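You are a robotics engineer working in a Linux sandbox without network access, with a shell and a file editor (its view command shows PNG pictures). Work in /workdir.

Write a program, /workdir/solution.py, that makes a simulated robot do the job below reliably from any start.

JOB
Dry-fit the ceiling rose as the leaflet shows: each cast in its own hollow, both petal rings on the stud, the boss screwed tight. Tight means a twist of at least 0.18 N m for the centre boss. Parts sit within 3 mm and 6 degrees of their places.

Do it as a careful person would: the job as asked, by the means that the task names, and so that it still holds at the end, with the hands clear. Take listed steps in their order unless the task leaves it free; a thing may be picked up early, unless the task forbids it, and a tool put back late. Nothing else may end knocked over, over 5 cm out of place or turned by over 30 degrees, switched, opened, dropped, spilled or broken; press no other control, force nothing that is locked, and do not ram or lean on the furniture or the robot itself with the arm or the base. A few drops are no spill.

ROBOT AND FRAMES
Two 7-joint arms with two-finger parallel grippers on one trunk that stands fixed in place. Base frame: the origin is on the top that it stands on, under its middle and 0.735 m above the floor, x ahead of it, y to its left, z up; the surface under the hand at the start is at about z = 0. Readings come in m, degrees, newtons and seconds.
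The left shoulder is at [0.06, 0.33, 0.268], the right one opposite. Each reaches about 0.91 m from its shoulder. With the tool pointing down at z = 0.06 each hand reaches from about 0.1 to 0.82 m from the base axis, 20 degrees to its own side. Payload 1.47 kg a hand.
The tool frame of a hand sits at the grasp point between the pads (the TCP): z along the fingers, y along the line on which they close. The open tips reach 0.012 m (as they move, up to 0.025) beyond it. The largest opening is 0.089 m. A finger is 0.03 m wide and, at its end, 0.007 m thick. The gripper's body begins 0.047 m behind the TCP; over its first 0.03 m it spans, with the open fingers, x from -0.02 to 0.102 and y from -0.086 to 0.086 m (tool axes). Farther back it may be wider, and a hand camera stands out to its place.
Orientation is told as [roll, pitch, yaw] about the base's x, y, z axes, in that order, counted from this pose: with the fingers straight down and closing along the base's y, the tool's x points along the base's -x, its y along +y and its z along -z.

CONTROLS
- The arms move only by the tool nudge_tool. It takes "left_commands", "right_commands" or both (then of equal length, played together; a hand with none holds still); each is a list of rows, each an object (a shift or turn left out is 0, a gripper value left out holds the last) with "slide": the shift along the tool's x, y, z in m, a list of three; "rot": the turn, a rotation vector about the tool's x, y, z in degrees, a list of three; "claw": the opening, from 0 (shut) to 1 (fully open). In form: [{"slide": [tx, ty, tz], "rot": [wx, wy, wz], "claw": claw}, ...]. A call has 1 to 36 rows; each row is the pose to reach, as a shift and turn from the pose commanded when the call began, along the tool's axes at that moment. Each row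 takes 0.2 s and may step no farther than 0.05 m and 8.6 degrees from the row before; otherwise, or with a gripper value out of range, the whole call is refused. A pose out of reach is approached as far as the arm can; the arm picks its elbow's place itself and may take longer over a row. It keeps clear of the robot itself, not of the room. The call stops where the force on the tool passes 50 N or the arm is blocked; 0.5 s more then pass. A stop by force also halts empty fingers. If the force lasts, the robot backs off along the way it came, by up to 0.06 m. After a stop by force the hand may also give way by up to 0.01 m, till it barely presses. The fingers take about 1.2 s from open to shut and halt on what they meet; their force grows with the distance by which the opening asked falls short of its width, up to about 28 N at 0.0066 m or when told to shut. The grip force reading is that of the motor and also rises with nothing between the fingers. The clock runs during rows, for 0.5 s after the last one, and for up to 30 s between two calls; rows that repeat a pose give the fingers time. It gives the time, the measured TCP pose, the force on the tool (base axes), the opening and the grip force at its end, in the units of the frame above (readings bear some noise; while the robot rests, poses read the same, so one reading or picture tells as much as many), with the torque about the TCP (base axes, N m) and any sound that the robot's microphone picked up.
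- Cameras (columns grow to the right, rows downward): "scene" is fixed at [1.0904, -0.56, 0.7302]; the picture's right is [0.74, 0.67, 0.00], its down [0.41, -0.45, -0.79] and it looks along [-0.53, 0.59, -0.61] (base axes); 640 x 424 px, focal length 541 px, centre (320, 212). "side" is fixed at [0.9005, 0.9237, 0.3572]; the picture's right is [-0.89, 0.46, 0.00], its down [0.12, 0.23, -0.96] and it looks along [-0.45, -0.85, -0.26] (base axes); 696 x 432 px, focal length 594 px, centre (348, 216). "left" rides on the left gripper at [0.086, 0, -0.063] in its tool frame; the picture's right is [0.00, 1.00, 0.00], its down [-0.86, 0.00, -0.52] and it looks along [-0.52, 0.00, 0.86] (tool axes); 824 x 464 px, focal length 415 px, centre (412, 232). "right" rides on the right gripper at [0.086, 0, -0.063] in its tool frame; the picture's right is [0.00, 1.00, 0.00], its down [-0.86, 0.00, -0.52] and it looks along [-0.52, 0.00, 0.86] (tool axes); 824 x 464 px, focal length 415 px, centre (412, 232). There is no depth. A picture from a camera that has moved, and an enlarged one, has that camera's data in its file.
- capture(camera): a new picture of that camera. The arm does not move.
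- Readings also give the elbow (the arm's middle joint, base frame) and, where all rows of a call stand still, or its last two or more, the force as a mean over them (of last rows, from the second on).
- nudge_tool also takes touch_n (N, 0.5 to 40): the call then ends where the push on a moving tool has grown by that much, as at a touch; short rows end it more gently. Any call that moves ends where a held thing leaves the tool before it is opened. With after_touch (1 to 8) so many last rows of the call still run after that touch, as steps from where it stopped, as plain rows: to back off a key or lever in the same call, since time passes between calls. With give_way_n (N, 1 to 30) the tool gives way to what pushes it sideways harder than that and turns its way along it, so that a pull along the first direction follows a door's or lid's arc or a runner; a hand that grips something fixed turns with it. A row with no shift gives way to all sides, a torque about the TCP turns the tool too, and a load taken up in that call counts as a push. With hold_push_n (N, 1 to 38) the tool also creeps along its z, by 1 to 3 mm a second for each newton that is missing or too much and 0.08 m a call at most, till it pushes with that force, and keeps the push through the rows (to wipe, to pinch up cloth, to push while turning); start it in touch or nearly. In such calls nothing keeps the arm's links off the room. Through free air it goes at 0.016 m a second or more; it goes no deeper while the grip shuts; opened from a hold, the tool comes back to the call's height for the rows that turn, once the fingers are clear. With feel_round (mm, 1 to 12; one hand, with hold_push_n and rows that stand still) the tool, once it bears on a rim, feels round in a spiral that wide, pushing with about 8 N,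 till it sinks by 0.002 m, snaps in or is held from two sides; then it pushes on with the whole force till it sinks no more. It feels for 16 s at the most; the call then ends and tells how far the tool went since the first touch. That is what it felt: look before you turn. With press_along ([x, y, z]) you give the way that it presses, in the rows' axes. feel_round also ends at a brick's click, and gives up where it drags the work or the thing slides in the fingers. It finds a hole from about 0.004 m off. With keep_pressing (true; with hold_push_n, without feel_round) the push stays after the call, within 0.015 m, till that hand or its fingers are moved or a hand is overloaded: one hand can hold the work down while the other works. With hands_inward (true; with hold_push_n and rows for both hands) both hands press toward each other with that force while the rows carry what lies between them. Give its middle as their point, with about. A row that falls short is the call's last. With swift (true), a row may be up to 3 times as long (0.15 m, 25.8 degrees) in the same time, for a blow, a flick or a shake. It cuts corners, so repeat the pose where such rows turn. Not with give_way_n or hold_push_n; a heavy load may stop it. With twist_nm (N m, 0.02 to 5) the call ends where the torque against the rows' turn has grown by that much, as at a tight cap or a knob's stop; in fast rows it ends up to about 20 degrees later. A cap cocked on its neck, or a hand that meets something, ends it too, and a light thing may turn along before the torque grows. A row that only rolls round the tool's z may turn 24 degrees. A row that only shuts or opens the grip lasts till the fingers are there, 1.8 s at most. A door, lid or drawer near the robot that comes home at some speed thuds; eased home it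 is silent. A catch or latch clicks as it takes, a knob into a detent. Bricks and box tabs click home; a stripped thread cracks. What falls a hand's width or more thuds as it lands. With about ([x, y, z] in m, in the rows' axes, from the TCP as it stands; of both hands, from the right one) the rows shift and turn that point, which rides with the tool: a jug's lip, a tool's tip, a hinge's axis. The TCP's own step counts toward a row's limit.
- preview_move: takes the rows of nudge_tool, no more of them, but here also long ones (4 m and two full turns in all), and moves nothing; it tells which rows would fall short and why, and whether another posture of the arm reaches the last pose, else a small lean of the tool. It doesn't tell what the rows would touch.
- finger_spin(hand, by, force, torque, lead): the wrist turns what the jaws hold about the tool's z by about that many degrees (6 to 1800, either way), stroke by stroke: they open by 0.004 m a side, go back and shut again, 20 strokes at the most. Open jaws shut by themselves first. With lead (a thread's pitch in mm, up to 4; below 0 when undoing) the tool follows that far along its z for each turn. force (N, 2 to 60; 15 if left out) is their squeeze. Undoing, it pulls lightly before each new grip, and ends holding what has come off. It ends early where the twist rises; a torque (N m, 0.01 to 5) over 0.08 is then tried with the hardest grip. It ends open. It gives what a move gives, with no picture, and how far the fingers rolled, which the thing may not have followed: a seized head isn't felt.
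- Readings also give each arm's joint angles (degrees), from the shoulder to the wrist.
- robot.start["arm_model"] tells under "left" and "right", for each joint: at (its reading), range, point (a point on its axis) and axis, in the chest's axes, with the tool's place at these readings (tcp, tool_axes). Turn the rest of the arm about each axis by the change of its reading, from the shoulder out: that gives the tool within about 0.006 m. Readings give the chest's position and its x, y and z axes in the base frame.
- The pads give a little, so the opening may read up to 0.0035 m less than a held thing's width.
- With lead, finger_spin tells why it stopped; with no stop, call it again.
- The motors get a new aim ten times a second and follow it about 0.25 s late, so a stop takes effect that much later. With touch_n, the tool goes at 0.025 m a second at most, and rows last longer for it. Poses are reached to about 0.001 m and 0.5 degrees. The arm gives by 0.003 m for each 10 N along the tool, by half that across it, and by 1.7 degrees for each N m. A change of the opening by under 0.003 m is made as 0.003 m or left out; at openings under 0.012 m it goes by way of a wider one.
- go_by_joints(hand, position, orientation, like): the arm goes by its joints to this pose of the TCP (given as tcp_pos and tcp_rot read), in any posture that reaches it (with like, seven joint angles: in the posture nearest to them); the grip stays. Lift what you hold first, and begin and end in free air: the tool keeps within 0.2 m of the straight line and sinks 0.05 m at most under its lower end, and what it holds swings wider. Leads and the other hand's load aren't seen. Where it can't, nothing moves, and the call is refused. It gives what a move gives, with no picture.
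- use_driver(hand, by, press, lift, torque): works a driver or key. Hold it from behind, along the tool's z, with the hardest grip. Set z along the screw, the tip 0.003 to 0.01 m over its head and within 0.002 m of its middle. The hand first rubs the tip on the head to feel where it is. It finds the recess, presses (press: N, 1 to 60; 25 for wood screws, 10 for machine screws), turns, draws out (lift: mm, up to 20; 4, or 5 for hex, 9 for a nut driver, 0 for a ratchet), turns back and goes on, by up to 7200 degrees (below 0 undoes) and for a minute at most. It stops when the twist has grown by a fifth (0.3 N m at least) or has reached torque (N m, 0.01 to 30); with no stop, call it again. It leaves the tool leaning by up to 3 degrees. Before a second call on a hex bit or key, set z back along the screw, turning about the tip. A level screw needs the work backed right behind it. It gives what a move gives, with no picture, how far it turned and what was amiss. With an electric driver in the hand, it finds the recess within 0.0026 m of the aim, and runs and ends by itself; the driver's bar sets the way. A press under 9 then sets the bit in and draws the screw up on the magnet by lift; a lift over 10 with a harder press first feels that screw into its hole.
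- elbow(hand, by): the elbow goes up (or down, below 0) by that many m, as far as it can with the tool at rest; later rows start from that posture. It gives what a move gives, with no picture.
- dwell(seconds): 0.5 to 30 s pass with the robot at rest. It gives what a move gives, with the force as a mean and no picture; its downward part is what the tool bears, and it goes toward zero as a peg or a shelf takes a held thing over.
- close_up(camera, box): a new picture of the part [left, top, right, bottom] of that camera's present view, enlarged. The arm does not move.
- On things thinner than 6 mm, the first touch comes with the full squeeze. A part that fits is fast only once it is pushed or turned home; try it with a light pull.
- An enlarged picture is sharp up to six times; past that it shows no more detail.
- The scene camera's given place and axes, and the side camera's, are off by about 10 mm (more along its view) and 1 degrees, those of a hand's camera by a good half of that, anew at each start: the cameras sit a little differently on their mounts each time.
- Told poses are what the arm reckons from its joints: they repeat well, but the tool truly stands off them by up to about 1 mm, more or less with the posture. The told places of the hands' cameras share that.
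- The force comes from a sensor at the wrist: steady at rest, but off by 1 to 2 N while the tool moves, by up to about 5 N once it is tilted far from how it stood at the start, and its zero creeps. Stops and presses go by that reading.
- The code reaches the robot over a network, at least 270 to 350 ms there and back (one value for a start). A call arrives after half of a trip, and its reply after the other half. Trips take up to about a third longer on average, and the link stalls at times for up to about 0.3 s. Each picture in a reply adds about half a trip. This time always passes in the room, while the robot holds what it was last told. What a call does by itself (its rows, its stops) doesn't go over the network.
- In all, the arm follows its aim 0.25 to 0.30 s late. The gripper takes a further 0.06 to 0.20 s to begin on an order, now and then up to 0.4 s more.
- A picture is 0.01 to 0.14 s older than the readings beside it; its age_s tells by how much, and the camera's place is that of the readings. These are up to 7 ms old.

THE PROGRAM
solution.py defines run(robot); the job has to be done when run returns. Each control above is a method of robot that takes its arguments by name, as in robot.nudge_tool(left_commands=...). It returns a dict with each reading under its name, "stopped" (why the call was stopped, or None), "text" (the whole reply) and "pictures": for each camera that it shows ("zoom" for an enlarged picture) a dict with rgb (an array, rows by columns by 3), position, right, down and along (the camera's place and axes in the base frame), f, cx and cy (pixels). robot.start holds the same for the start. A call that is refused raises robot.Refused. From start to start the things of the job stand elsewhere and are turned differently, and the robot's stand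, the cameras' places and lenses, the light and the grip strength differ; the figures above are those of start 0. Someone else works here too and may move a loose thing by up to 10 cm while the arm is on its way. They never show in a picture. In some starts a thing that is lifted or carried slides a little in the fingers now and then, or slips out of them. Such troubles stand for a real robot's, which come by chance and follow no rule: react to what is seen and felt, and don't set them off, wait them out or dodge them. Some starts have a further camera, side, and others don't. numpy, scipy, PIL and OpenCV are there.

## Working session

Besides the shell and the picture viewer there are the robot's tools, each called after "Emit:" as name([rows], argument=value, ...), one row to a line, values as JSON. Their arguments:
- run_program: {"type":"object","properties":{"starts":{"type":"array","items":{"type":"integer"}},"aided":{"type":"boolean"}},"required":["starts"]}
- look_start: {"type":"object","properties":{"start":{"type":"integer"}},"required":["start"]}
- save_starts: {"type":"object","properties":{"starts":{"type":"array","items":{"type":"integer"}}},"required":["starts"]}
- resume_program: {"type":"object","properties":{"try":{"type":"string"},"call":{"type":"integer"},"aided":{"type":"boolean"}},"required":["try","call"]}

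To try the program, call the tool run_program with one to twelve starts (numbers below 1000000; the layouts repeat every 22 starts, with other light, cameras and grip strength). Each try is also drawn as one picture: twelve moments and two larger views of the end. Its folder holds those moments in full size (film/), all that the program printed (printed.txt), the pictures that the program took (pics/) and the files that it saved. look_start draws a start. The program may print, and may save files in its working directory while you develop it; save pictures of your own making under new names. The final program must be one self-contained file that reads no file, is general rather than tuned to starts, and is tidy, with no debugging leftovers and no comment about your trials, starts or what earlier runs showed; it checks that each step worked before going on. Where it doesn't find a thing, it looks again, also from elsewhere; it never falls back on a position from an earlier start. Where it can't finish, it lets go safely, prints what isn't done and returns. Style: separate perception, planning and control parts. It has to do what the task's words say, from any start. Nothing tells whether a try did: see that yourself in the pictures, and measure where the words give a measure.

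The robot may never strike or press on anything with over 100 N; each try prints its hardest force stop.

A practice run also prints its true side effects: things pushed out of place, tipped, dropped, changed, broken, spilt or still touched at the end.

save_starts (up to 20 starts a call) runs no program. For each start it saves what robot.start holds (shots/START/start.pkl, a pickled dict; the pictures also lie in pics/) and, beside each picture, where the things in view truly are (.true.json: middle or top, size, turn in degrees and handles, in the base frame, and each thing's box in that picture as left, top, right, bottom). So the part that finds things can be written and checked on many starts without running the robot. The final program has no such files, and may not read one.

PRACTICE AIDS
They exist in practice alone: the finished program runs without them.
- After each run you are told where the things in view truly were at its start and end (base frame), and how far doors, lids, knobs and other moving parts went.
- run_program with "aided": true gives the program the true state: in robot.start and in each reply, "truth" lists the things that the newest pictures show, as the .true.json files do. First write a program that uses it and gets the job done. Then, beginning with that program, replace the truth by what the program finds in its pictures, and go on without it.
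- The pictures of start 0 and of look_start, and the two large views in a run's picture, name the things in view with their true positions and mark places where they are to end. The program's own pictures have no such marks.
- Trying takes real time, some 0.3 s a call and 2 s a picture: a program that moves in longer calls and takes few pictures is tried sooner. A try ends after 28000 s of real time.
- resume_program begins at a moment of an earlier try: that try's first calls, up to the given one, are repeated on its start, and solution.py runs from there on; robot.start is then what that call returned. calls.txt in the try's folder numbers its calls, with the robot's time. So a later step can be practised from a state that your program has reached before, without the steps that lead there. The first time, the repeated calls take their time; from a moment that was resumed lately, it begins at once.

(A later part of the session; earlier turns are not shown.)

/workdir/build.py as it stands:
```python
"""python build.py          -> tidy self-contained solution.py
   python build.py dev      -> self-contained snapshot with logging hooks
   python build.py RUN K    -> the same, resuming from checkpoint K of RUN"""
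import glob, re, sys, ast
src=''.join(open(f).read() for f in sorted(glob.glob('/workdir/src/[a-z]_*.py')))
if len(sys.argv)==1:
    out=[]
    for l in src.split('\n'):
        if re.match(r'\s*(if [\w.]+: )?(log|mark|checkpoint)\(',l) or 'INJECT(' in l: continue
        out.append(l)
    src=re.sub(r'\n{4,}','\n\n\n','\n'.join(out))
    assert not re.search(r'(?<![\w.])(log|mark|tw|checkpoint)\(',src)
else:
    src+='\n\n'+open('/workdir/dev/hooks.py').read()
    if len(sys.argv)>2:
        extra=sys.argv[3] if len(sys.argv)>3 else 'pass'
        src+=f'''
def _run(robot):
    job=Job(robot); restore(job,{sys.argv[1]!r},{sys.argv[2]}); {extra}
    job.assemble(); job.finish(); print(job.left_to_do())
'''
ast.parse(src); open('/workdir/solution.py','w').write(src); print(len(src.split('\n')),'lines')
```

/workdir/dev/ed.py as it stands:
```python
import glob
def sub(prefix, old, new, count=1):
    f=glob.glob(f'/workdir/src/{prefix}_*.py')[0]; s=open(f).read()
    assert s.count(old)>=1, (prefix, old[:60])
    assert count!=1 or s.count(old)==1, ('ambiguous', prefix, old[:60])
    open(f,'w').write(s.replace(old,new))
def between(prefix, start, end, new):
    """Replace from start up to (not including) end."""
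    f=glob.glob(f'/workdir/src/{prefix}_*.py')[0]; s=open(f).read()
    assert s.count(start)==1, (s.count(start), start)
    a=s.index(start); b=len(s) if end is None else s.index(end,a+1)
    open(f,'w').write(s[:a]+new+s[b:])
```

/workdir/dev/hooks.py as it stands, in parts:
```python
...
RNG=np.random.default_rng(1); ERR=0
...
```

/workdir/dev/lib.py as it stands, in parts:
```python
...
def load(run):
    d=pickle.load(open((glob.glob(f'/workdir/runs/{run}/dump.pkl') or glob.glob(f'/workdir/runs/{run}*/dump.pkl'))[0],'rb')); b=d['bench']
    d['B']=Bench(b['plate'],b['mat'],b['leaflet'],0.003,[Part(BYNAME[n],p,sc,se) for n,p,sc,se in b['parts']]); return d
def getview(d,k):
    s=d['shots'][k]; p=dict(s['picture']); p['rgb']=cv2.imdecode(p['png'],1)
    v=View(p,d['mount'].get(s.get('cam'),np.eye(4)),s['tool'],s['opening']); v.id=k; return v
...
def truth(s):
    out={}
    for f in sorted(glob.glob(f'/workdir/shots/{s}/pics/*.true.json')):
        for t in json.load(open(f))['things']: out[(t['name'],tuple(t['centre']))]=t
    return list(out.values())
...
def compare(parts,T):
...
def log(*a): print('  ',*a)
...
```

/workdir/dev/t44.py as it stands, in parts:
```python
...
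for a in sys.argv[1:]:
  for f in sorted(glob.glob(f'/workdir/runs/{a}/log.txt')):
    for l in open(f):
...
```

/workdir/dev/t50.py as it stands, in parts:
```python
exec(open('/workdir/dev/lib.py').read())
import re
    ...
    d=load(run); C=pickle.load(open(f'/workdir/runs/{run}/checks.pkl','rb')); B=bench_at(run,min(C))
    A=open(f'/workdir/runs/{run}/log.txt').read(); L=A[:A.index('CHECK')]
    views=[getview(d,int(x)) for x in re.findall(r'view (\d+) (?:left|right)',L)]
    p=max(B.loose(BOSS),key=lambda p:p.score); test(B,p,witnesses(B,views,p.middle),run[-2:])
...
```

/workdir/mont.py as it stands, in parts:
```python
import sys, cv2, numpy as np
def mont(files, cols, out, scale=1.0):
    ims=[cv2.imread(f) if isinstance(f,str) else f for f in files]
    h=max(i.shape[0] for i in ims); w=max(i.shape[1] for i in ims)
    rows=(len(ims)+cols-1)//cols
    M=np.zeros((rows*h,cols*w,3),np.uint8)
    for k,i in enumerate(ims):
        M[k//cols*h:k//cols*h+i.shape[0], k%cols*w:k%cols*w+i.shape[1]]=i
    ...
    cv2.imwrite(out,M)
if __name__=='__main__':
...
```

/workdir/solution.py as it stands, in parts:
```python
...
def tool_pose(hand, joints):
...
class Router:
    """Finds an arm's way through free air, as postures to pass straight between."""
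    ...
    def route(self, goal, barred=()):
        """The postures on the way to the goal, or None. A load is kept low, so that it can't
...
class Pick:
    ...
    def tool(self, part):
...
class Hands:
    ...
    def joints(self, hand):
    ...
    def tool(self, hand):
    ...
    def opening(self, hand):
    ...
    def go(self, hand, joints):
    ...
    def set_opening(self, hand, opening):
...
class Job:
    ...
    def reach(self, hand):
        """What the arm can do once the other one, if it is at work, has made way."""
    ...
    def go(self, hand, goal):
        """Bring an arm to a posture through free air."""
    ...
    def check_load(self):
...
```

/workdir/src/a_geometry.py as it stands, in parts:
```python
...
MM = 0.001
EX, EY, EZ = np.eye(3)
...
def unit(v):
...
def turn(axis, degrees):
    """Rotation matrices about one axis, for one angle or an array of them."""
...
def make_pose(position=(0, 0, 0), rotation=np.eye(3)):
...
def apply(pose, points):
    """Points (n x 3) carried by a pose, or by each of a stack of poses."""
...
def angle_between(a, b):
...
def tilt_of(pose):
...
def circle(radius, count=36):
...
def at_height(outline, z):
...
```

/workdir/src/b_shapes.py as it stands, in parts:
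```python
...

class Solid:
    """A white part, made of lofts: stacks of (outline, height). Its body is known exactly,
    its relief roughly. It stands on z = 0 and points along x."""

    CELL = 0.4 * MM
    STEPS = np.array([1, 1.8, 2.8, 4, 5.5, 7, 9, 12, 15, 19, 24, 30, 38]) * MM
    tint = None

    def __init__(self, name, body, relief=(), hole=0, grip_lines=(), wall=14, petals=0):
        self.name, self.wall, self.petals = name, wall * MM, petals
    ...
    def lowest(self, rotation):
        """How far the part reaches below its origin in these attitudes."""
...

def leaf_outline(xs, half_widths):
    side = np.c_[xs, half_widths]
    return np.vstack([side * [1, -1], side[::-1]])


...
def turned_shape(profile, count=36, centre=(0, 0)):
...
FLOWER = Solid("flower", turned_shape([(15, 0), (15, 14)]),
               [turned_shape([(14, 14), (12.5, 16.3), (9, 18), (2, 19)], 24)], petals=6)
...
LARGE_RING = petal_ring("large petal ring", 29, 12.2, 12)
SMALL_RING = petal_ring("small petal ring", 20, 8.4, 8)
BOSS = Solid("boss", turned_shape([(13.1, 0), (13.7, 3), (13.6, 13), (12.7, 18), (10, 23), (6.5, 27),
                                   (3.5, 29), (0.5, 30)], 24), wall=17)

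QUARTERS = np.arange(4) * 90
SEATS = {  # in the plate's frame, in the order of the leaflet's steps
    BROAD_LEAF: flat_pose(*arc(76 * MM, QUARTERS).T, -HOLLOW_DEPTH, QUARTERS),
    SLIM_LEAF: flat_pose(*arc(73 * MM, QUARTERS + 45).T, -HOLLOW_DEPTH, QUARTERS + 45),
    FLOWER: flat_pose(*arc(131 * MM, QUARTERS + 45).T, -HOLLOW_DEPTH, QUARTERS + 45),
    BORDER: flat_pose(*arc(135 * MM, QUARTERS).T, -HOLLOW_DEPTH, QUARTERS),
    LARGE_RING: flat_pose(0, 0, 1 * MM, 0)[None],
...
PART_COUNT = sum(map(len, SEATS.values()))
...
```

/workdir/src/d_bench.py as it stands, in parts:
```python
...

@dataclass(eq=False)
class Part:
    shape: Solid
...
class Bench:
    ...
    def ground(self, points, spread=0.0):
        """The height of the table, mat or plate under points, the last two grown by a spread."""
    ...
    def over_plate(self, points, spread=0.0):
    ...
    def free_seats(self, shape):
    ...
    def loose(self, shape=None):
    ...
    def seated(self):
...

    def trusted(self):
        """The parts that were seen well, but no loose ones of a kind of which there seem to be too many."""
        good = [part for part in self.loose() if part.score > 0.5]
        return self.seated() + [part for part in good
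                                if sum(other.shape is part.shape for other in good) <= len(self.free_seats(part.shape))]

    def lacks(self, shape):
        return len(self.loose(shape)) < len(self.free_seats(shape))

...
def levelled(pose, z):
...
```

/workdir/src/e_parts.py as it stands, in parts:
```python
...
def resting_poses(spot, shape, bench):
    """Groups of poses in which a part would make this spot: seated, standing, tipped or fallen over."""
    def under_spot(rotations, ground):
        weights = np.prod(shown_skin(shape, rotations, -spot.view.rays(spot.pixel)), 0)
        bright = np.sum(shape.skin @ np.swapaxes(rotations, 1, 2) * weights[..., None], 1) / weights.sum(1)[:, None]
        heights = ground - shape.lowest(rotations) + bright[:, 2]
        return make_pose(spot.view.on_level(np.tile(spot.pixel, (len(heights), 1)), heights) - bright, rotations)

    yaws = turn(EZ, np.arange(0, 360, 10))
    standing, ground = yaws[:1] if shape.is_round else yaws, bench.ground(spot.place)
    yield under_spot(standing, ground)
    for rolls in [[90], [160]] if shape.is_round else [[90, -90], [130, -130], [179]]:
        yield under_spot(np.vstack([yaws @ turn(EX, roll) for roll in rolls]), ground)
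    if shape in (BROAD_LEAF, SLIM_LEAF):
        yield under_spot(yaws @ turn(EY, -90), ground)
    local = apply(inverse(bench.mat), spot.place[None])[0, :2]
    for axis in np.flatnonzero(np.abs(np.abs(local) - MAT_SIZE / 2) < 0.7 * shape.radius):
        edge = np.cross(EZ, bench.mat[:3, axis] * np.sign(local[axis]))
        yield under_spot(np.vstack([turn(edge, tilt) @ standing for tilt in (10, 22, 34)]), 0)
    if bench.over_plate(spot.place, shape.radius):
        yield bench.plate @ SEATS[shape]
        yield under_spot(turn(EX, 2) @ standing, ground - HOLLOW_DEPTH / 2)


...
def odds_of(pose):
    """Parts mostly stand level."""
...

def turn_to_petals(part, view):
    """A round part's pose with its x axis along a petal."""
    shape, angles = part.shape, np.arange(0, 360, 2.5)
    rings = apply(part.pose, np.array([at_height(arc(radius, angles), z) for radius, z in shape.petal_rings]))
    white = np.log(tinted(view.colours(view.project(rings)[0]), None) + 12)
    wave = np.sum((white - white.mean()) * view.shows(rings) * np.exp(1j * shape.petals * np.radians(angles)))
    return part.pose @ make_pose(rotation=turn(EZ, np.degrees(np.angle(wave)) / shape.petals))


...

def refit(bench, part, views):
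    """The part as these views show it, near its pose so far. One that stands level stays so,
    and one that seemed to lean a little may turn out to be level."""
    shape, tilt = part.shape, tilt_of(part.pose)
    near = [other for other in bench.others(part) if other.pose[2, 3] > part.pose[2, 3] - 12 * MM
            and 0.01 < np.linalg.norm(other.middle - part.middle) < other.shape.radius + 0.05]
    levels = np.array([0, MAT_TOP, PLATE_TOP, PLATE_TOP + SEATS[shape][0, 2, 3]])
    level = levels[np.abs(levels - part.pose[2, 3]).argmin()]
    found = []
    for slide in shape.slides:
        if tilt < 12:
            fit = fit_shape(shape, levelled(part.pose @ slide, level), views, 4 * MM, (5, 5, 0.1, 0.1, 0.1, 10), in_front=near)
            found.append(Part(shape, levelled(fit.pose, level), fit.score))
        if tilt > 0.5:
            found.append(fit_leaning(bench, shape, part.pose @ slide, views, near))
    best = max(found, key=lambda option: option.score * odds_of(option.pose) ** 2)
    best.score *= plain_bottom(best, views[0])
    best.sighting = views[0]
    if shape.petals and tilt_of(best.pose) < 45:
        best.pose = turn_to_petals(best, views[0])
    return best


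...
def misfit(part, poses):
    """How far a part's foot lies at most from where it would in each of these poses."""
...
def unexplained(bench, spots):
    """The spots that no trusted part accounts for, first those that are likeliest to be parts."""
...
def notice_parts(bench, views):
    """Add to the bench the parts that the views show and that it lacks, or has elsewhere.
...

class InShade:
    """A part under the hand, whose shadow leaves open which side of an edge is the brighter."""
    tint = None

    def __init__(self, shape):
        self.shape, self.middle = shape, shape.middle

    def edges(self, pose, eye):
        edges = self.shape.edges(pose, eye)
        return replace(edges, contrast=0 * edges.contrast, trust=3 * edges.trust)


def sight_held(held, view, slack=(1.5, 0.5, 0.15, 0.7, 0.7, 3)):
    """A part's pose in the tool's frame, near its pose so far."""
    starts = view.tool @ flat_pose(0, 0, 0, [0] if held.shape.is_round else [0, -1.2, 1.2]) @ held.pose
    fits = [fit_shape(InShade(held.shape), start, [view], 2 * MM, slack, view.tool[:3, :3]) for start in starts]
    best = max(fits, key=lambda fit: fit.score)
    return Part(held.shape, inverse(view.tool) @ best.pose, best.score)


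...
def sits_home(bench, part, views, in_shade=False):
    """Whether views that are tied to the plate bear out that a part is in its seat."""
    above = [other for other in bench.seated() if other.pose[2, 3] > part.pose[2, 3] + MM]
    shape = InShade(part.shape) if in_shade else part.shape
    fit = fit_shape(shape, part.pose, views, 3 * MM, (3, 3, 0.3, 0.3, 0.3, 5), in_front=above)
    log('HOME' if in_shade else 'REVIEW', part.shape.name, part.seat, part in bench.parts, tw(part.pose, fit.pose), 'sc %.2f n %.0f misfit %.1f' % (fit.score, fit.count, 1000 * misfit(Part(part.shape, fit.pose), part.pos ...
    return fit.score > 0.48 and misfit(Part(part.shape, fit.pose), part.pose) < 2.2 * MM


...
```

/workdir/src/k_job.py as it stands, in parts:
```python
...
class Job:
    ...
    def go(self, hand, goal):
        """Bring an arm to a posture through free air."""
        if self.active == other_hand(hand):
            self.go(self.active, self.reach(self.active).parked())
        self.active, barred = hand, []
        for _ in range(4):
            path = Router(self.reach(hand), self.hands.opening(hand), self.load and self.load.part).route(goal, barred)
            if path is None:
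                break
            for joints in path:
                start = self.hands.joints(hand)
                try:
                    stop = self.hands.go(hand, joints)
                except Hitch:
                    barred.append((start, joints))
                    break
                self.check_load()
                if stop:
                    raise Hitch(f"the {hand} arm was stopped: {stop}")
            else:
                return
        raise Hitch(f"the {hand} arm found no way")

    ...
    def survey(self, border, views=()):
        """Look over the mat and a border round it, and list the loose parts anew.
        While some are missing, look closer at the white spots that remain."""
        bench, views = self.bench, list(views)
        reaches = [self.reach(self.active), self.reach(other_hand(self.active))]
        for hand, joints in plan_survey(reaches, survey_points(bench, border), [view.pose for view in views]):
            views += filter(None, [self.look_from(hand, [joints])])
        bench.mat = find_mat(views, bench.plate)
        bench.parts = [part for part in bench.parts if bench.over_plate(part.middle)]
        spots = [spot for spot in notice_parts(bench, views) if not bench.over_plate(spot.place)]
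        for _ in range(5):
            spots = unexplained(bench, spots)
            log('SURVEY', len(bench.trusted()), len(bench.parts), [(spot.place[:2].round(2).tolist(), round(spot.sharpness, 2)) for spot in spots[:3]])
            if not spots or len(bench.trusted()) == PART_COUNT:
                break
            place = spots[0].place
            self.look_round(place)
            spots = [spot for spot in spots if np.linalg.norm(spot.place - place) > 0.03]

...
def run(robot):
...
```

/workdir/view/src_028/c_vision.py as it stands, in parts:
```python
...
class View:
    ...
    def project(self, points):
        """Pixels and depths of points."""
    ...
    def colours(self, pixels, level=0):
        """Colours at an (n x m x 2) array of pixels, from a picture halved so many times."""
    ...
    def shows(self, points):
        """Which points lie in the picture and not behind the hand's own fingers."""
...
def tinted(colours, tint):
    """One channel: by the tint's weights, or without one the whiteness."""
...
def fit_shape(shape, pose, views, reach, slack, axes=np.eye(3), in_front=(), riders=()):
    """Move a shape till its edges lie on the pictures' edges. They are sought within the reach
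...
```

View /workdir/view/t48.png

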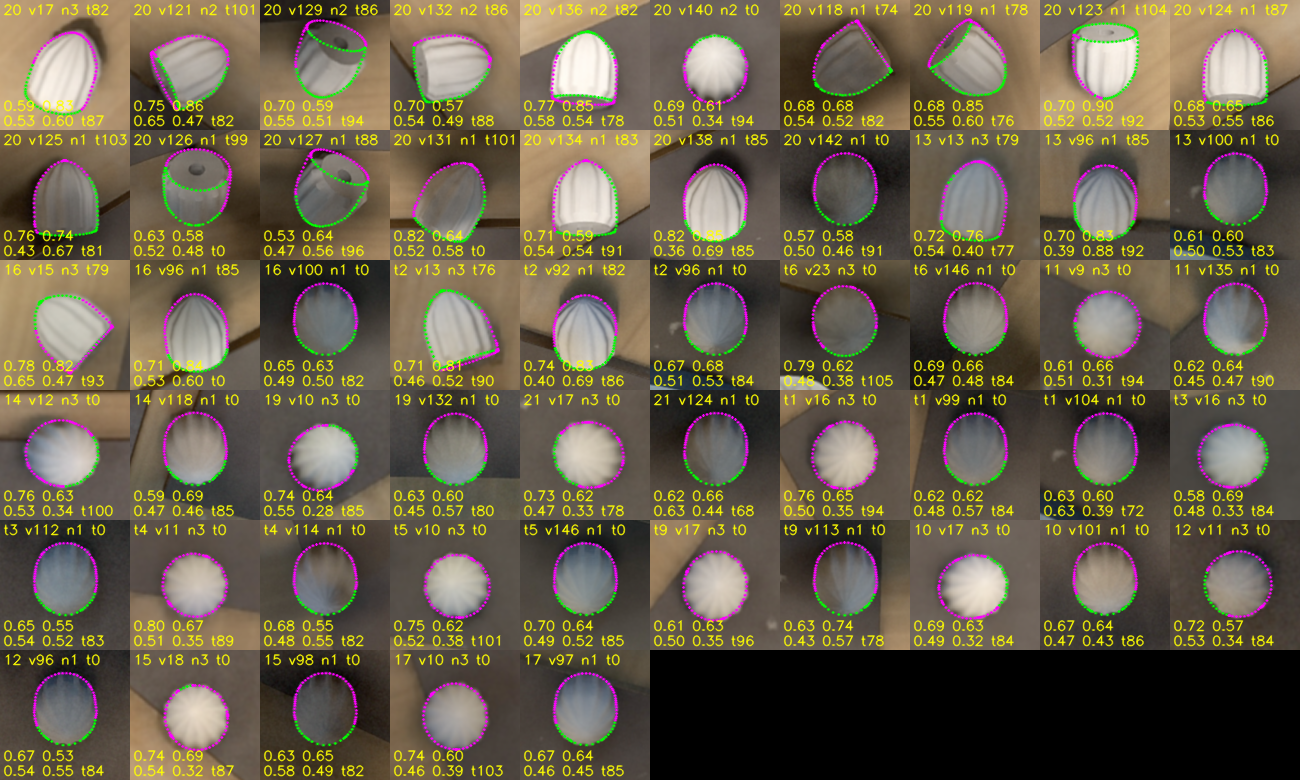

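```bash
cd /workdir && cat > /tmp/e5.py <<'E'
exec(open('/workdir/dev/ed.py').read())
between('b','BOSS = Solid(','QUARTERS =','''BOSS_PROFILE = np.array([(13.1, 0), (13.7, 3), (13.6, 13), (12.7, 18), (10, 23), (6.5, 27), (3.5, 29), (0.5, 30)])
BOSS = Solid("boss", turned_shape(BOSS_PROFILE, 24), wall=17)
BOSS_FLANK = MM * np.array([at_height(circle(np.interp(z, BOSS_PROFILE[:, 1], BOSS_PROFILE[:, 0]), 48), z)
                            for z in np.linspace(2, 26, 14)])

''')
sub('b','''class Solid:
''','''class Solid:
''')
# move InShade up to the shapes
between('e','class InShade:','def sight_held','')
sub('b','''def leaf_outline(''','''class InShade:
    """A part in the hand's shadow, which leaves open which side of an edge is the brighter."""
    tint = None

    def __init__(self, shape):
        self.shape, self.middle = shape, shape.middle

    def edges(self, pose, eye):
        edges = self.shape.edges(pose, eye)
        return replace(edges, contrast=0 * edges.contrast, trust=3 * edges.trust)


def leaf_outline(''')
sub('e','''    for rolls in [[90], [160]] if shape.is_round else [[90, -90], [130, -130], [179]]:
        yield''','''    for rolls in FALLEN_ROLLS.get(shape, [[90, -90], [130, -130], [179]]):
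        yield''')
sub('e','''@dataclass
class Spot:''','''FALLEN_ROLLS = {FLOWER: [[90], [160]], LARGE_RING: [[170]], SMALL_RING: [[170]], BOSS: [[90]]}


@dataclass
class Spot:''')
sub('e','''def turn_to_petals(''','''def flutes_agree(pose, views):
    """How much of the grain on the boss runs along its flutes, if it has this pose; 0.5 by chance."""
    flank = apply(pose, BOSS_FLANK)
    normals = unit(np.cross(np.roll(flank, -1, 1) - np.roll(flank, 1, 1), np.gradient(flank, axis=0)))
    across = along = 1e-9
    for view in views:
        white = np.log(tinted(view.colours(view.project(flank)[0]), None) + 12)
        facing = ((angle_between(normals, view.eye - flank) < 60) & view.shows(flank))[1:-1]
        across += np.sum(np.abs(np.roll(white, 1, 1) + np.roll(white, -1, 1) - 2 * white)[1:-1] * facing)
        along += np.sum(np.abs(np.diff(white, 2, axis=0)) * facing)
    return across / (across + along)


def turn_to_petals(''')
sub('e','''def refit(bench, part, views):''','''def refit_boss(bench, part, views):
    """In outline the boss is all but a ball. So try every way for it to rest, and judge by its flutes too."""
    yaws = turn(EZ, np.arange(0, 360, 30))
    rotations = np.vstack([yaws[:1], yaws @ turn(EX, 80), yaws @ turn(EX, 103)])
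    starts = make_pose(part.middle - rotations @ BOSS.middle, rotations)
    starts[:, 2, 3] = bench.ground(part.middle) - BOSS.lowest(rotations)
    found = []
    for start in (part.pose, *starts):
        upright = tilt_of(start) < 0.5
        fit = fit_shape(InShade(BOSS), start, views, 4 * MM, (5, 5, 0.1, 0.1, 0.1, 1) if upright else (5, 5, 0.5, 6, 6, 10))
        pose = levelled(fit.pose, start[2, 3]) if upright else fit.pose
        found.append((fit.score * flutes_agree(pose, views) * odds_of(pose), fit.score, pose))
    merit, score, pose = max(found, key=lambda option: option[0])
    return Part(BOSS, pose, min(score, merit / 0.5), sighting=views[0])


def refit(bench, part, views):''')
sub('e','''    shape, tilt = part.shape, tilt_of(part.pose)
''','''    shape, tilt = part.shape, tilt_of(part.pose)
    if shape is BOSS:
        return refit_boss(bench, part, views)
''')
sub('e','for _ in range(4):\n                guesses','for _ in range(1 if shape is BOSS else 4):\n                guesses')
between('d','    def trusted(self)','    def lacks','''    def trusted(self):
        """The seated parts, and for each free seat the best seen loose one, if it was seen well."""
        good = sorted((part for part in self.loose() if part.score > 0.5), key=lambda part: -part.score)
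        kinds = [[part for part in good if part.shape is shape][:len(self.free_seats(shape))] for shape in SEATS]
        return sum(kinds, self.seated())

''')
sub('e','''    return fit.score > 0.48 and misfit(Part(part.shape, fit.pose), part.pose) < 2.2 * MM''','''    least_score, most_misfit = (0.48, 2.2 * MM) if in_shade else (0.4, 2.8 * MM)
    return fit.score > least_score and misfit(Part(part.shape, fit.pose), part.pose) < most_misfit''')
sub('k','''            spots = unexplained(bench, spots)
            log('SURVEY', len(bench.trusted()), len(bench.parts), [(spot.place[:2].round(2).tolist(), round(spot.sharpness, 2)) for spot in spots[:3]])
            if not spots or len(bench.trusted()) == PART_COUNT:
                break
            place = spots[0].place
''','''            left_over = unexplained(bench, spots)
            log('SURVEY', len(bench.trusted()), len(bench.parts), [(spot.place[:2].round(2).tolist(), round(float(spot.sharpness), 2)) for spot in left_over[:3]])
            if not left_over or len(bench.trusted()) == PART_COUNT:
                break
            place = left_over[0].place
''')
E
python /tmp/e5.py && cat > dev/t43.py <<'E'
exec(open('/workdir/dev/lib.py').read())
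import re
from multiprocessing import Pool
def job(run):
    d=load(run); L=open(glob.glob(f'/workdir/runs/{run}/log.txt')[0]).read(); L=L[:L.index('SURVEY' if 'SURVEY' in L else 'CHECK')]
    ids=[int(x) for x in re.findall(r'view (\d+) (?:left|right)',L)]; views=[getview(d,k) for k in ids]
    s=int(run.split('start')[1])%22; B=d['B']; B.parts=[]; t0=time.time()
    g=unexplained(B,[sp for sp in notice_parts(B,views) if not B.over_plate(sp.place)]); out=[f'== {run} {time.time()-t0:.0f}s parts {len(B.parts)} trusted {len(B.trusted())}']
    out+=[r for r in compare(B.parts,truth(s)) if '->' not in r or not r.split('-> ')[1].startswith(r[:4])]
    if len(B.trusted())<19: out+=['  glimpses '+' '.join(f"({sp.place[0]:.2f},{sp.place[1]:.2f})" for sp in g[:3])]
    return ' '.join(out)
runs=sorted(p.split('/')[-1] for a in sys.argv[1:] for p in glob.glob(f'/workdir/runs/{a}'))
with Pool(2) as p:
    for r in p.imap(job,runs): print(r,flush=True)
E
OMP_NUM_THREADS=1 python dev/t43.py '026*' '029*' '023*' | cut -c1-330
```

```text
== 023_start0 30s parts 20 trusted 18 boss [0.674 0.416 0.024] t0 sc 0.72 | large [0.385 0.274 0.016] t0 sc 0.61 | slim  [ 0.129 -0.222  0.014] t66 sc 0.42 | small [0.385 0.36  0.016] t0 sc 0.58   glimpses (0.30,0.44) (0.30,0.42) (0.30,0.42)
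== 023_start2 23s parts 19 trusted 19 boss [0.541 0.417 0.012] t89 sc 0.63 | large [0.386 0.176 0.016] t0 sc 0.76 | small [0.385 0.261 0.016] t0 sc 0.76
== 023_start7 38s parts 20 trusted 19 boss [0.498 0.376 0.024] t0 sc 0.65 | flowe [0.715 0.55  0.016] t99 sc 0.49 | large [0.384 0.175 0.016] t0 sc 0.73 | small [0.398 0.287 0.016] t0 sc 0.57
== 023_start8 23s parts 19 trusted 19 boss [0.418 0.381 0.024] t0 sc 0.74 | large [0.386 0.225 0.016] t0 sc 0.72 | small [0.402 0.316 0.016] t0 sc 0.78
== 026_start1 24s parts 19 trusted 19 boss [0.345 0.365 0.024] t0 sc 0.76 | large [0.386 0.175 0.016] t0 sc 0.83 | small [0.416 0.251 0.016] t0 sc 0.83
== 026_start10 24s parts 19 trusted 19 boss [0.429 0.322 0.024] t0 sc 0.69 | large [0.385 0.174 0.016] t0 sc 0.75 | small [0.41  0.25  0.016] t0 sc 0.74
== 026_start11 68s parts 19 trusted 18 boss [0.157 0.059 0.024] t0 sc 0.63 | large [ 0.29  -0.1    0.016] t0 sc 0.65 | small [ 0.23  -0.04   0.016] t0 sc 0.59   glimpses (0.28,0.24) (0.28,0.24) (0.28,0.24)
== 026_start12 17s parts 19 trusted 19 boss [0.426 0.323 0.024] t0 sc 0.70 | large [0.399 0.195 0.016] t0 sc 0.76 | small [0.384 0.262 0.016] t0 sc 0.74
== 026_start13 46s parts 19 trusted 19 boss [0.622 0.422 0.014] t79 sc 0.62 | large [0.398 0.155 0.016] t0 sc 0.61 | small [0.4   0.295 0.016] t0 sc 0.57
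== 026_start15 21s parts 19 trusted 19 boss [0.33  0.238 0.024] t0 sc 0.73 | large [0.397 0.144 0.016] t0 sc 0.80 | small [0.387 0.261 0.016] t0 sc 0.75
== 026_start16 25s parts 19 trusted 19 boss [0.294 0.246 0.013] t79 sc 0.69 | large [0.385 0.176 0.016] t0 sc 0.65 | small [0.386 0.26  0.016] t0 sc 0.65
== 026_start17 48s parts 20 trusted 19 boss [0.586 0.381 0.024] t0 sc 0.75 | large [0.403 0.153 0.016] t0 sc 0.64 | slim  [0.113 0.304 0.01 ] t0 sc 0.40 | small [0.403 0.257 0.016] t0 sc 0.55
== 026_start3 62s parts 18 trusted 18 MISSING beaded border cast [ 0.615 -0.335  0.019] tilt 0 boss [0.563 0.362 0.024] t0 sc 0.72 | large [0.388 0.176 0.016] t0 sc 0.65 | small [0.386 0.262 0.016] t0 sc 0.59   glimpses (0.61,-0.33) (0.62,-0.38) (0.61,-0.34)
== 026_start4 27s parts 19 trusted 19 boss [0.448 0.282 0.024] t0 sc 0.78 | large [0.386 0.047 0.016] t0 sc 0.70 | small [0.399 0.181 0.016] t0 sc 0.66
== 026_start5 40s parts 19 trusted 19 boss [0.524 0.362 0.024] t0 sc 0.75 | large [0.406 0.153 0.016] t0 sc 0.85 | small [0.391 0.282 0.016] t0 sc 0.69
== 026_start9 47s parts 19 trusted 19 boss [0.382 0.271 0.024] t0 sc 0.62 | large [0.385 0.074 0.016] t0 sc 0.66 | small [0.384 0.159 0.016] t0 sc 0.65
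== 029_start11 79s parts 19 trusted 19 boss [0.157 0.059 0.024] t0 sc 0.64 | large [ 0.29  -0.099  0.016] t0 sc 0.65 | small [ 0.23  -0.04   0.016] t0 sc 0.60
== 029_start14 28s parts 19 trusted 19 boss [0.676 0.35  0.024] t0 sc 0.76 | large [0.385 0.175 0.016] t0 sc 0.82 | small [0.408 0.268 0.016] t0 sc 0.82
== 029_start19 39s parts 19 trusted 19 boss [0.522 0.37  0.024] t0 sc 0.74 | large [0.384 0.177 0.016] t0 sc 0.65 | small [0.384 0.261 0.016] t0 sc 0.66
== 029_start20 42s parts 19 trusted 19 boss [ 0.219 -0.189  0.013] t80 sc 0.64 | large [ 0.289 -0.099  0.016] t0 sc 0.69 | small [ 0.216 -0.002  0.016] t0 sc 0.68
== 029_start21 26s parts 20 trusted 19 boss [0.367 0.314 0.024] t0 sc 0.74 | broad [0.145 0.215 0.038] t86 sc 0.46 | large [0.385 0.176 0.016] t0 sc 0.73 | small [0.385 0.261 0.016] t0 sc 0.73
== 029_start6 29s parts 21 trusted 19 boss [ 0.242 -0.136  0.024] t0 sc 0.69 | broad [ 0.01  -0.044  0.038] t94 sc 0.44 | broad [0.01  0.044 0.037] t91 sc 0.51 | large [ 0.291 -0.1    0.016] t0 sc 0.79 | small [ 0.231 -0.04   0.016] t0 sc 0.81
```

```bash
cd /workdir && cat >> dev/hooks.py <<'E'

CHAOS=0
_go=Job.go; LOADS=[]
def chaos_go(self,hand,goal):
    if CHAOS and self.load and self.load.hand==hand and not any(l is self.load for l in LOADS):
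        if not LOADS: globals()['RNG']=np.random.default_rng(int(abs(self.bench.plate[0,3])*1e7))
        LOADS.append(self.load)
        if RNG.random()<CHAOS:
            path=Router(self.reach(hand),self.hands.opening(hand),self.load.part).route(goal)
            if path is not None:
                path=np.vstack([self.hands.joints(hand),path]); s=np.r_[0,np.cumsum(np.linalg.norm(np.diff(tool_pose(hand,path)[:,:3,3],axis=0),axis=1))]
                f=min(RNG.uniform(0.15,1.1),1)*s[-1]; j=np.array([np.interp(f,s,path[:,k]) for k in range(7)])
                for q in [*path[1:][s[1:]<f],j]: self.hands.go(hand,q)
                self.hands.set_opening(hand,self.load.width+0.012)
                log('CHAOS drop',self.load.part.shape.name,self.hands.tool(hand)[:3,3],'r %.3f'%np.linalg.norm(self.hands.tool(hand)[:2,3]-self.bench.plate[:2,3]))
                self.check_load()
    _go(self,hand,goal)
Job.go=chaos_go
E
python build.py dev && sed -i 's/^CHAOS=0/CHAOS=0.35/' solution.py
```

```text
2380 lines
```

Emit:
run_program(starts=[23,25,26,29,31,32], aided=true)

```text
start 23: the program ran to its end; ended at 1947 s after 959 calls; force stops 0; side effects: none; picture: runs/030_start23/film.png
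truly, at the start (base frame, m): broad leaf cast middle [0.6, 0.165, 0.019], turned -177.0 degrees; slim leaf cast middle [0.585, 0.298, 0.019], turned 8.0 degrees; flower cast middle [0.672, -0.482, 0.019], turned 55.0 degrees; beaded border cast middle [0.677, -0.358, 0.019], turned 5.0 degrees; broad leaf cast middle [0.6, 0.24, 0.019], turned 176.0 degrees; slim leaf cast middle [0.613, 0.404, 0.016], turned 40.0 degrees; flower cast middle [0.48, -0.496, 0.019], turned -66.0 degrees; beaded border cast middle [0.601, -0.338, 0.019], turned 172.0 degrees; broad leaf cast middle [0.49, 0.165, 0.019], turned 178.0 degrees; slim leaf cast middle [0.5, 0.302, 0.019], turned -176.0 degrees; flower cast middle [0.332, -0.477, 0.019], turned 10.0 degrees; beaded border cast middle [0.479, -0.335, 0.019], turned -179.0 degrees; broad leaf cast middle [0.505, 0.229, 0.019], turned 7.0 degrees; slim leaf cast middle [0.534, 0.359, 0.019], turned -132.0 degrees; flower cast middle [0.382, -0.487, 0.019], turned -103.0 degrees; beaded border cast middle [0.323, -0.329, 0.019], turned -70.0 degrees
truly, at the end (base frame, m): broad leaf cast middle [0.489, -0.136, 0.031], turned -91.0 degrees; slim leaf cast middle [0.542, -0.008, 0.031], turned 45.0 degrees; flower cast middle [0.397, 0.033, 0.031], turned 72.0 degrees; beaded border cast middle [0.616, -0.06, 0.031], turned 0.0 degrees; broad leaf cast middle [0.566, -0.06, 0.031], turned 0.0 degrees; slim leaf cast middle [0.542, -0.112, 0.031], turned -45.0 degrees; flower cast middle [0.397, -0.152, 0.031], turned -74.0 degrees; beaded border cast middle [0.49, -0.185, 0.031], turned -90.0 degrees; broad leaf cast middle [0.415, -0.06, 0.031], turned -180.0 degrees; slim leaf cast middle [0.439, -0.008, 0.031], turned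 135.0 degrees; flower cast middle [0.582, -0.152, 0.031], turned 135.0 degrees; beaded border cast middle [0.365, -0.059, 0.031], turned 180.0 degrees; broad leaf cast middle [0.49, 0.016, 0.031], turned 90.0 degrees; slim leaf cast middle [0.438, -0.111, 0.031], turned -135.0 degrees; flower cast middle [0.583, 0.032, 0.031], turned 164.0 degrees; beaded border cast middle [0.491, 0.066, 0.031], turned 90.0 degrees
Hitch: the broad leaf slipped out of the fingers
Hitch: the broad leaf was not between the fingers
Hitch: the broad leaf slipped out of the fingers
Hitch: the broad leaf slipped out of the fingers
Hitch: the broad leaf slipped out of the fingers
Hitch: the broad leaf slipped out of the fingers
Hitch: the broad leaf slipped out of the fingers
Hitch: the slim leaf slipped out of the fingers
Hitch: the slim leaf slipped out of the fingers
Hitch: the slim leaf slipped out of the fingers
Hitch: the slim leaf slipped out of the fingers
Hitch: the flower slipped out of the fingers
Hitch: the flower slipped out of the fingers
Hitch: the flower would not go home
Hitch: the flower slipped out of the fingers
Hitch: the boss slipped out of the fingers
Hitch: the boss slipped out of the fingers
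Not done: 1 x boss not in place; the boss is not tight

start 25: the program ran to its end; ended at 1109 s after 512 calls; force stops 2, the hardest at 50 N; side effects: none; picture: runs/030_start25/film.png
truly, at the start (base frame, m): broad leaf cast middle [0.6, 0.165, 0.019], turned -177.0 degrees; slim leaf cast middle [0.6, 0.302, 0.019], turned 177.0 degrees; flower cast middle [0.535, -0.52, 0.015], turned 61.0 degrees; beaded border cast middle [0.615, -0.334, 0.019], turned -178.0 degrees; broad leaf cast middle [0.6, 0.24, 0.019], turned 176.0 degrees; slim leaf cast middle [0.648, 0.356, 0.019], turned 120.0 degrees; flower cast middle [0.328, -0.452, 0.019], turned 6.0 degrees; beaded border cast middle [0.547, -0.335, 0.019], turned 179.0 degrees; broad leaf cast middle [0.49, 0.165, 0.019], turned 178.0 degrees; slim leaf cast middle [0.5, 0.302, 0.019], turned -176.0 degrees; flower cast middle [0.427, -0.474, 0.019], turned -12.0 degrees; beaded border cast middle [0.479, -0.335, 0.019], turned -179.0 degrees; broad leaf cast middle [0.49, 0.24, 0.019], turned -175.0 degrees; slim leaf cast middle [0.409, 0.403, 0.016], turned 72.0 degrees; flower cast middle [0.35, -0.353, 0.019], turned -151.0 degrees; beaded border cast middle [0.41, -0.352, 0.019], turned -177.0 degrees
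truly, at the end (base frame, m): broad leaf cast middle [0.567, -0.061, 0.031], turned 0.0 degrees; slim leaf cast middle [0.519, 0.13, 0.019], turned 89.0 degrees; flower cast middle [0.535, -0.52, 0.015], turned 61.0 degrees; beaded border cast middle [0.615, -0.334, 0.019], turned -178.0 degrees; broad leaf cast middle [0.414, -0.06, 0.031], turned -180.0 degrees; slim leaf cast middle [0.543, -0.008, 0.031], turned 45.0 degrees; flower cast middle [0.328, -0.452, 0.019], turned 6.0 degrees; beaded border cast middle [0.547, -0.335, 0.019], turned 179.0 degrees; broad leaf cast middle [0.489, -0.136, 0.031], turned -90.0 degrees; slim leaf cast middle [0.438, -0.009, 0.031], turned 135.0 degrees; flower cast middle [0.427, -0.474, 0.019], turned -12.0 degrees; beaded border cast middle [0.479, -0.335, 0.019], turned -179.0 degrees; broad leaf cast middle [0.49, 0.016, 0.031], turned 90.0 degrees; slim leaf cast middle [0.541, -0.112, 0.031], turned -44.0 degrees; flower cast middle [0.35, -0.353, 0.019], turned -151.0 degrees; beaded border cast middle [0.41, -0.352, 0.019], turned -177.0 degrees
Hitch: the broad leaf was not between the fingers
Hitch: the broad leaf slipped out of the fingers
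Hitch: the slim leaf slipped out of the fingers
Not done: 1 x slim leaf not in place; 4 x flower not in place; 4 x beaded border not in place; 1 x large petal ring not in place; 1 x small petal ring not in place; 1 x boss not in place; the boss is not tight

start 26: the program ran to its end; ended at 951 s after 433 calls; force stops 0; side effects: none; picture: runs/030_start26/film.png
truly, at the start (base frame, m): broad leaf cast middle [0.6, 0.065, 0.019], turned -177.0 degrees; slim leaf cast middle [0.6, 0.202, 0.019], turned 177.0 degrees; flower cast middle [0.555, -0.457, 0.019], turned -152.0 degrees; beaded border cast middle [0.615, -0.435, 0.019], turned -178.0 degrees; broad leaf cast middle [0.6, 0.14, 0.019], turned 176.0 degrees; slim leaf cast middle [0.6, 0.255, 0.019], turned -178.0 degrees; flower cast middle [0.353, -0.606, 0.019], turned -112.0 degrees; beaded border cast middle [0.539, -0.59, 0.019], turned -1.0 degrees; broad leaf cast middle [0.49, 0.065, 0.019], turned 178.0 degrees; slim leaf cast middle [0.508, 0.194, 0.019], turned 3.0 degrees; flower cast middle [0.365, -0.362, 0.019], turned -130.0 degrees; beaded border cast middle [0.479, -0.435, 0.019], turned -179.0 degrees; broad leaf cast middle [0.49, 0.14, 0.019], turned -175.0 degrees; slim leaf cast middle [0.544, 0.252, 0.019], turned 85.0 degrees; flower cast middle [0.479, -0.607, 0.019], turned 27.0 degrees; beaded border cast middle [0.33, -0.456, 0.019], turned 127.0 degrees
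truly, at the end (base frame, m): broad leaf cast middle [0.663, -0.056, 0.02], turned 109.0 degrees; slim leaf cast middle [0.6, 0.202, 0.019], turned 177.0 degrees; flower cast middle [0.555, -0.457, 0.019], turned -152.0 degrees; beaded border cast middle [0.615, -0.435, 0.019], turned -178.0 degrees; broad leaf cast middle [0.491, -0.236, 0.031], turned -90.0 degrees; slim leaf cast middle [0.6, 0.255, 0.019], turned -178.0 degrees; flower cast middle [0.353, -0.606, 0.019], turned -112.0 degrees; beaded border cast middle [0.539, -0.59, 0.019], turned -1.0 degrees; broad leaf cast middle [0.491, -0.084, 0.031], turned 90.0 degrees; slim leaf cast middle [0.508, 0.194, 0.019], turned 3.0 degrees; flower cast middle [0.365, -0.362, 0.019], turned -130.0 degrees; beaded border cast middle [0.479, -0.435, 0.019], turned -179.0 degrees; broad leaf cast middle [0.414, -0.16, 0.031], turned -180.0 degrees; slim leaf cast middle [0.544, 0.252, 0.019], turned 84.0 degrees; flower cast middle [0.479, -0.607, 0.019], turned 27.0 degrees; beaded border cast middle [0.33, -0.456, 0.019], turned 127.0 degrees
Hitch: the broad leaf slipped out of the fingers
Not done: 1 x broad leaf not in place; 4 x slim leaf not in place; 4 x flower not in place; 4 x beaded border not in place; 1 x large petal ring not in place; 1 x small petal ring not in place; 1 x boss not in place; the boss is not tight

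start 29: the program ran to its end; ended at 1435 s after 717 calls; force stops 0; side effects: rose border0 broken; picture: runs/030_start29/film.png
truly, at the start (base frame, m): broad leaf cast middle [0.598, 0.148, 0.019], turned 152.0 degrees; slim leaf cast middle [0.6, 0.302, 0.019], turned 177.0 degrees; flower cast middle [0.607, -0.488, 0.019], turned 145.0 degrees; beaded border cast middle [0.615, -0.334, 0.019], turned -178.0 degrees; broad leaf cast middle [0.6, 0.24, 0.019], turned 176.0 degrees; slim leaf cast middle [0.672, 0.325, 0.019], turned 9.0 degrees; flower cast middle [0.309, -0.317, 0.015], turned -53.0 degrees; beaded border cast middle [0.547, -0.335, 0.019], turned 179.0 degrees; broad leaf cast middle [0.49, 0.165, 0.019], turned 178.0 degrees; slim leaf cast middle [0.51, 0.294, 0.019], turned -168.0 degrees; flower cast middle [0.432, -0.464, 0.019], turned -31.0 degrees; beaded border cast middle [0.479, -0.335, 0.019], turned -179.0 degrees; broad leaf cast middle [0.49, 0.24, 0.019], turned -175.0 degrees; slim leaf cast middle [0.421, 0.389, 0.019], turned 163.0 degrees; flower cast middle [0.329, -0.248, 0.019], turned 55.0 degrees; beaded border cast middle [0.363, -0.395, 0.019], turned -81.0 degrees
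truly, at the end (base frame, m): broad leaf cast middle [0.491, 0.017, 0.031], turned 90.0 degrees; slim leaf cast middle [0.439, -0.008, 0.031], turned 135.0 degrees; flower cast middle [0.584, 0.033, 0.031], turned 106.0 degrees; beaded border cast middle [-5.298, 4.884, -60.735], turned 147.0 degrees; broad leaf cast middle [0.415, -0.06, 0.031], turned -180.0 degrees; slim leaf cast middle [0.542, -0.007, 0.031], turned 43.0 degrees; flower cast middle [0.397, 0.033, 0.031], turned -104.0 degrees; beaded border cast middle [0.365, -0.06, 0.031], turned 180.0 degrees; broad leaf cast middle [0.567, -0.06, 0.031], turned 0.0 degrees; slim leaf cast middle [0.439, -0.112, 0.031], turned -135.0 degrees; flower cast middle [0.583, -0.153, 0.031], turned -44.0 degrees; beaded border cast middle [0.49, -0.185, 0.031], turned -90.0 degrees; broad leaf cast middle [0.491, -0.135, 0.031], turned -90.0 degrees; slim leaf cast middle [0.542, -0.111, 0.031], turned -45.0 degrees; flower cast middle [0.398, -0.153, 0.031], turned 104.0 degrees; beaded border cast middle [0.469, -0.263, 0.019], turned 102.0 degrees
Hitch: the broad leaf slipped out of the fingers
Hitch: the broad leaf slipped out of the fingers
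Hitch: the broad leaf slipped out of the fingers
Hitch: the broad leaf slipped out of the fingers
Hitch: the broad leaf slipped out of the fingers
Hitch: the slim leaf slipped out of the fingers
Hitch: the slim leaf slipped out of the fingers
Hitch: the beaded border slipped out of the fingers
Hitch: the beaded border slipped out of the fingers
Hitch: the beaded border slipped out of the fingers
Hitch: the beaded border would not go home
Not done: 2 x beaded border not in place; 1 x large petal ring not in place; 1 x small petal ring not in place; 1 x boss not in place; the boss is not tight

start 31: the program ran to its end; ended at 1176 s after 567 calls; force stops 0; side effects: none; picture: runs/030_start31/film.png
truly, at the start (base frame, m): broad leaf cast middle [0.6, 0.065, 0.019], turned -177.0 degrees; slim leaf cast middle [0.6, 0.202, 0.019], turned 177.0 degrees; flower cast middle [0.669, -0.574, 0.019], turned -145.0 degrees; beaded border cast middle [0.641, -0.408, 0.019], turned 3.0 degrees; broad leaf cast middle [0.6, 0.14, 0.019], turned 176.0 degrees; slim leaf cast middle [0.644, 0.252, 0.019], turned -150.0 degrees; flower cast middle [0.461, -0.618, 0.016], turned 125.0 degrees; beaded border cast middle [0.311, -0.536, 0.016], turned 7.0 degrees; broad leaf cast middle [0.49, 0.065, 0.019], turned 178.0 degrees; slim leaf cast middle [0.5, 0.202, 0.019], turned -176.0 degrees; flower cast middle [0.539, -0.477, 0.019], turned 39.0 degrees; beaded border cast middle [0.479, -0.435, 0.019], turned -179.0 degrees; broad leaf cast middle [0.49, 0.14, 0.019], turned -175.0 degrees; slim leaf cast middle [0.446, 0.223, 0.019], turned 96.0 degrees; flower cast middle [0.451, -0.558, 0.019], turned -41.0 degrees; beaded border cast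 middle [0.411, -0.435, 0.019], turned 178.0 degrees
truly, at the end (base frame, m): broad leaf cast middle [0.491, -0.236, 0.031], turned -90.0 degrees; slim leaf cast middle [0.439, -0.108, 0.031], turned 135.0 degrees; flower cast middle [0.669, -0.574, 0.019], turned -145.0 degrees; beaded border cast middle [0.641, -0.408, 0.019], turned 3.0 degrees; broad leaf cast middle [0.567, -0.16, 0.031], turned 0.0 degrees; slim leaf cast middle [0.439, -0.212, 0.031], turned -135.0 degrees; flower cast middle [0.461, -0.618, 0.015], turned 125.0 degrees; beaded border cast middle [0.311, -0.536, 0.016], turned 7.0 degrees; broad leaf cast middle [0.415, -0.16, 0.031], turned 180.0 degrees; slim leaf cast middle [0.478, 0.012, 0.019], turned 149.0 degrees; flower cast middle [0.539, -0.477, 0.019], turned 39.0 degrees; beaded border cast middle [0.479, -0.435, 0.019], turned -179.0 degrees; broad leaf cast middle [0.49, -0.084, 0.031], turned 89.0 degrees; slim leaf cast middle [0.542, -0.108, 0.031], turned 45.0 degrees; flower cast middle [0.451, -0.558, 0.019], turned -41.0 degrees; beaded border cast middle [0.411, -0.435, 0.019], turned 178.0 degrees
Hitch: the slim leaf slipped out of the fingers
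Hitch: the slim leaf slipped out of the fingers
Not done: 1 x slim leaf not in place; 4 x flower not in place; 4 x beaded border not in place; 1 x large petal ring not in place; 1 x small petal ring not in place; 1 x boss not in place; the boss is not tight

start 32: the program ran to its end; ended at 1260 s after 585 calls; force stops 0; side effects: rose slim1 on the floor; picture: runs/030_start32/film.png
truly, at the start (base frame, m): broad leaf cast middle [0.6, 0.165, 0.019], turned -177.0 degrees; slim leaf cast middle [0.6, 0.302, 0.019], turned 177.0 degrees; flower cast middle [0.651, -0.519, 0.015], turned -63.0 degrees; beaded border cast middle [0.641, -0.392, 0.019], turned 14.0 degrees; broad leaf cast middle [0.6, 0.24, 0.019], turned 176.0 degrees; slim leaf cast middle [0.672, 0.398, 0.018], turned -90.0 degrees; flower cast middle [0.578, -0.449, 0.019], turned 179.0 degrees; beaded border cast middle [0.547, -0.335, 0.019], turned 179.0 degrees; broad leaf cast middle [0.49, 0.165, 0.019], turned 178.0 degrees; slim leaf cast middle [0.5, 0.302, 0.019], turned -176.0 degrees; flower cast middle [0.448, -0.467, 0.019], turned -50.0 degrees; beaded border cast middle [0.328, -0.363, 0.019], turned -167.0 degrees; broad leaf cast middle [0.49, 0.24, 0.019], turned -175.0 degrees; slim leaf cast middle [0.331, 0.4, 0.017], turned -74.0 degrees; flower cast middle [0.383, -0.52, 0.015], turned -167.0 degrees; beaded border cast middle [0.411, -0.335, 0.019], turned 178.0 degrees
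truly, at the end (base frame, m): broad leaf cast middle [0.49, 0.016, 0.031], turned 90.0 degrees; slim leaf cast middle [0.542, -0.008, 0.031], turned 45.0 degrees; flower cast middle [0.651, -0.519, 0.015], turned -64.0 degrees; beaded border cast middle [0.641, -0.392, 0.019], turned 14.0 degrees; broad leaf cast middle [0.49, -0.135, 0.031], turned -91.0 degrees; slim leaf cast middle [0.754, 0.301, -0.724], turned 86.0 degrees; flower cast middle [0.578, -0.449, 0.019], turned 179.0 degrees; beaded border cast middle [0.547, -0.335, 0.019], turned 179.0 degrees; broad leaf cast middle [0.414, -0.06, 0.031], turned -180.0 degrees; slim leaf cast middle [0.438, -0.009, 0.031], turned 135.0 degrees; flower cast middle [0.448, -0.467, 0.019], turned -50.0 degrees; beaded border cast middle [0.328, -0.363, 0.019], turned -167.0 degrees; broad leaf cast middle [0.567, -0.06, 0.031], turned 0.0 degrees; slim leaf cast middle [0.331, 0.4, 0.017], turned -73.0 degrees; flower cast middle [0.383, -0.52, 0.015], turned -167.0 degrees; beaded border cast middle [0.411, -0.335, 0.019], turned 178.0 degrees
Hitch: the broad leaf slipped out of the fingers
Hitch: the broad leaf slipped out of the fingers
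Hitch: the broad leaf would not go home
Hitch: the broad leaf slipped out of the fingers
Hitch: the broad leaf was not between the fingers
Hitch: the broad leaf slipped out of the fingers
Hitch: the slim leaf slipped out of the fingers
Not done: 2 x slim leaf not in place; 4 x flower not in place; 4 x beaded border not in place; 1 x large petal ring not in place; 1 x small petal ring not in place; 1 x boss not in place; the boss is not tight
```

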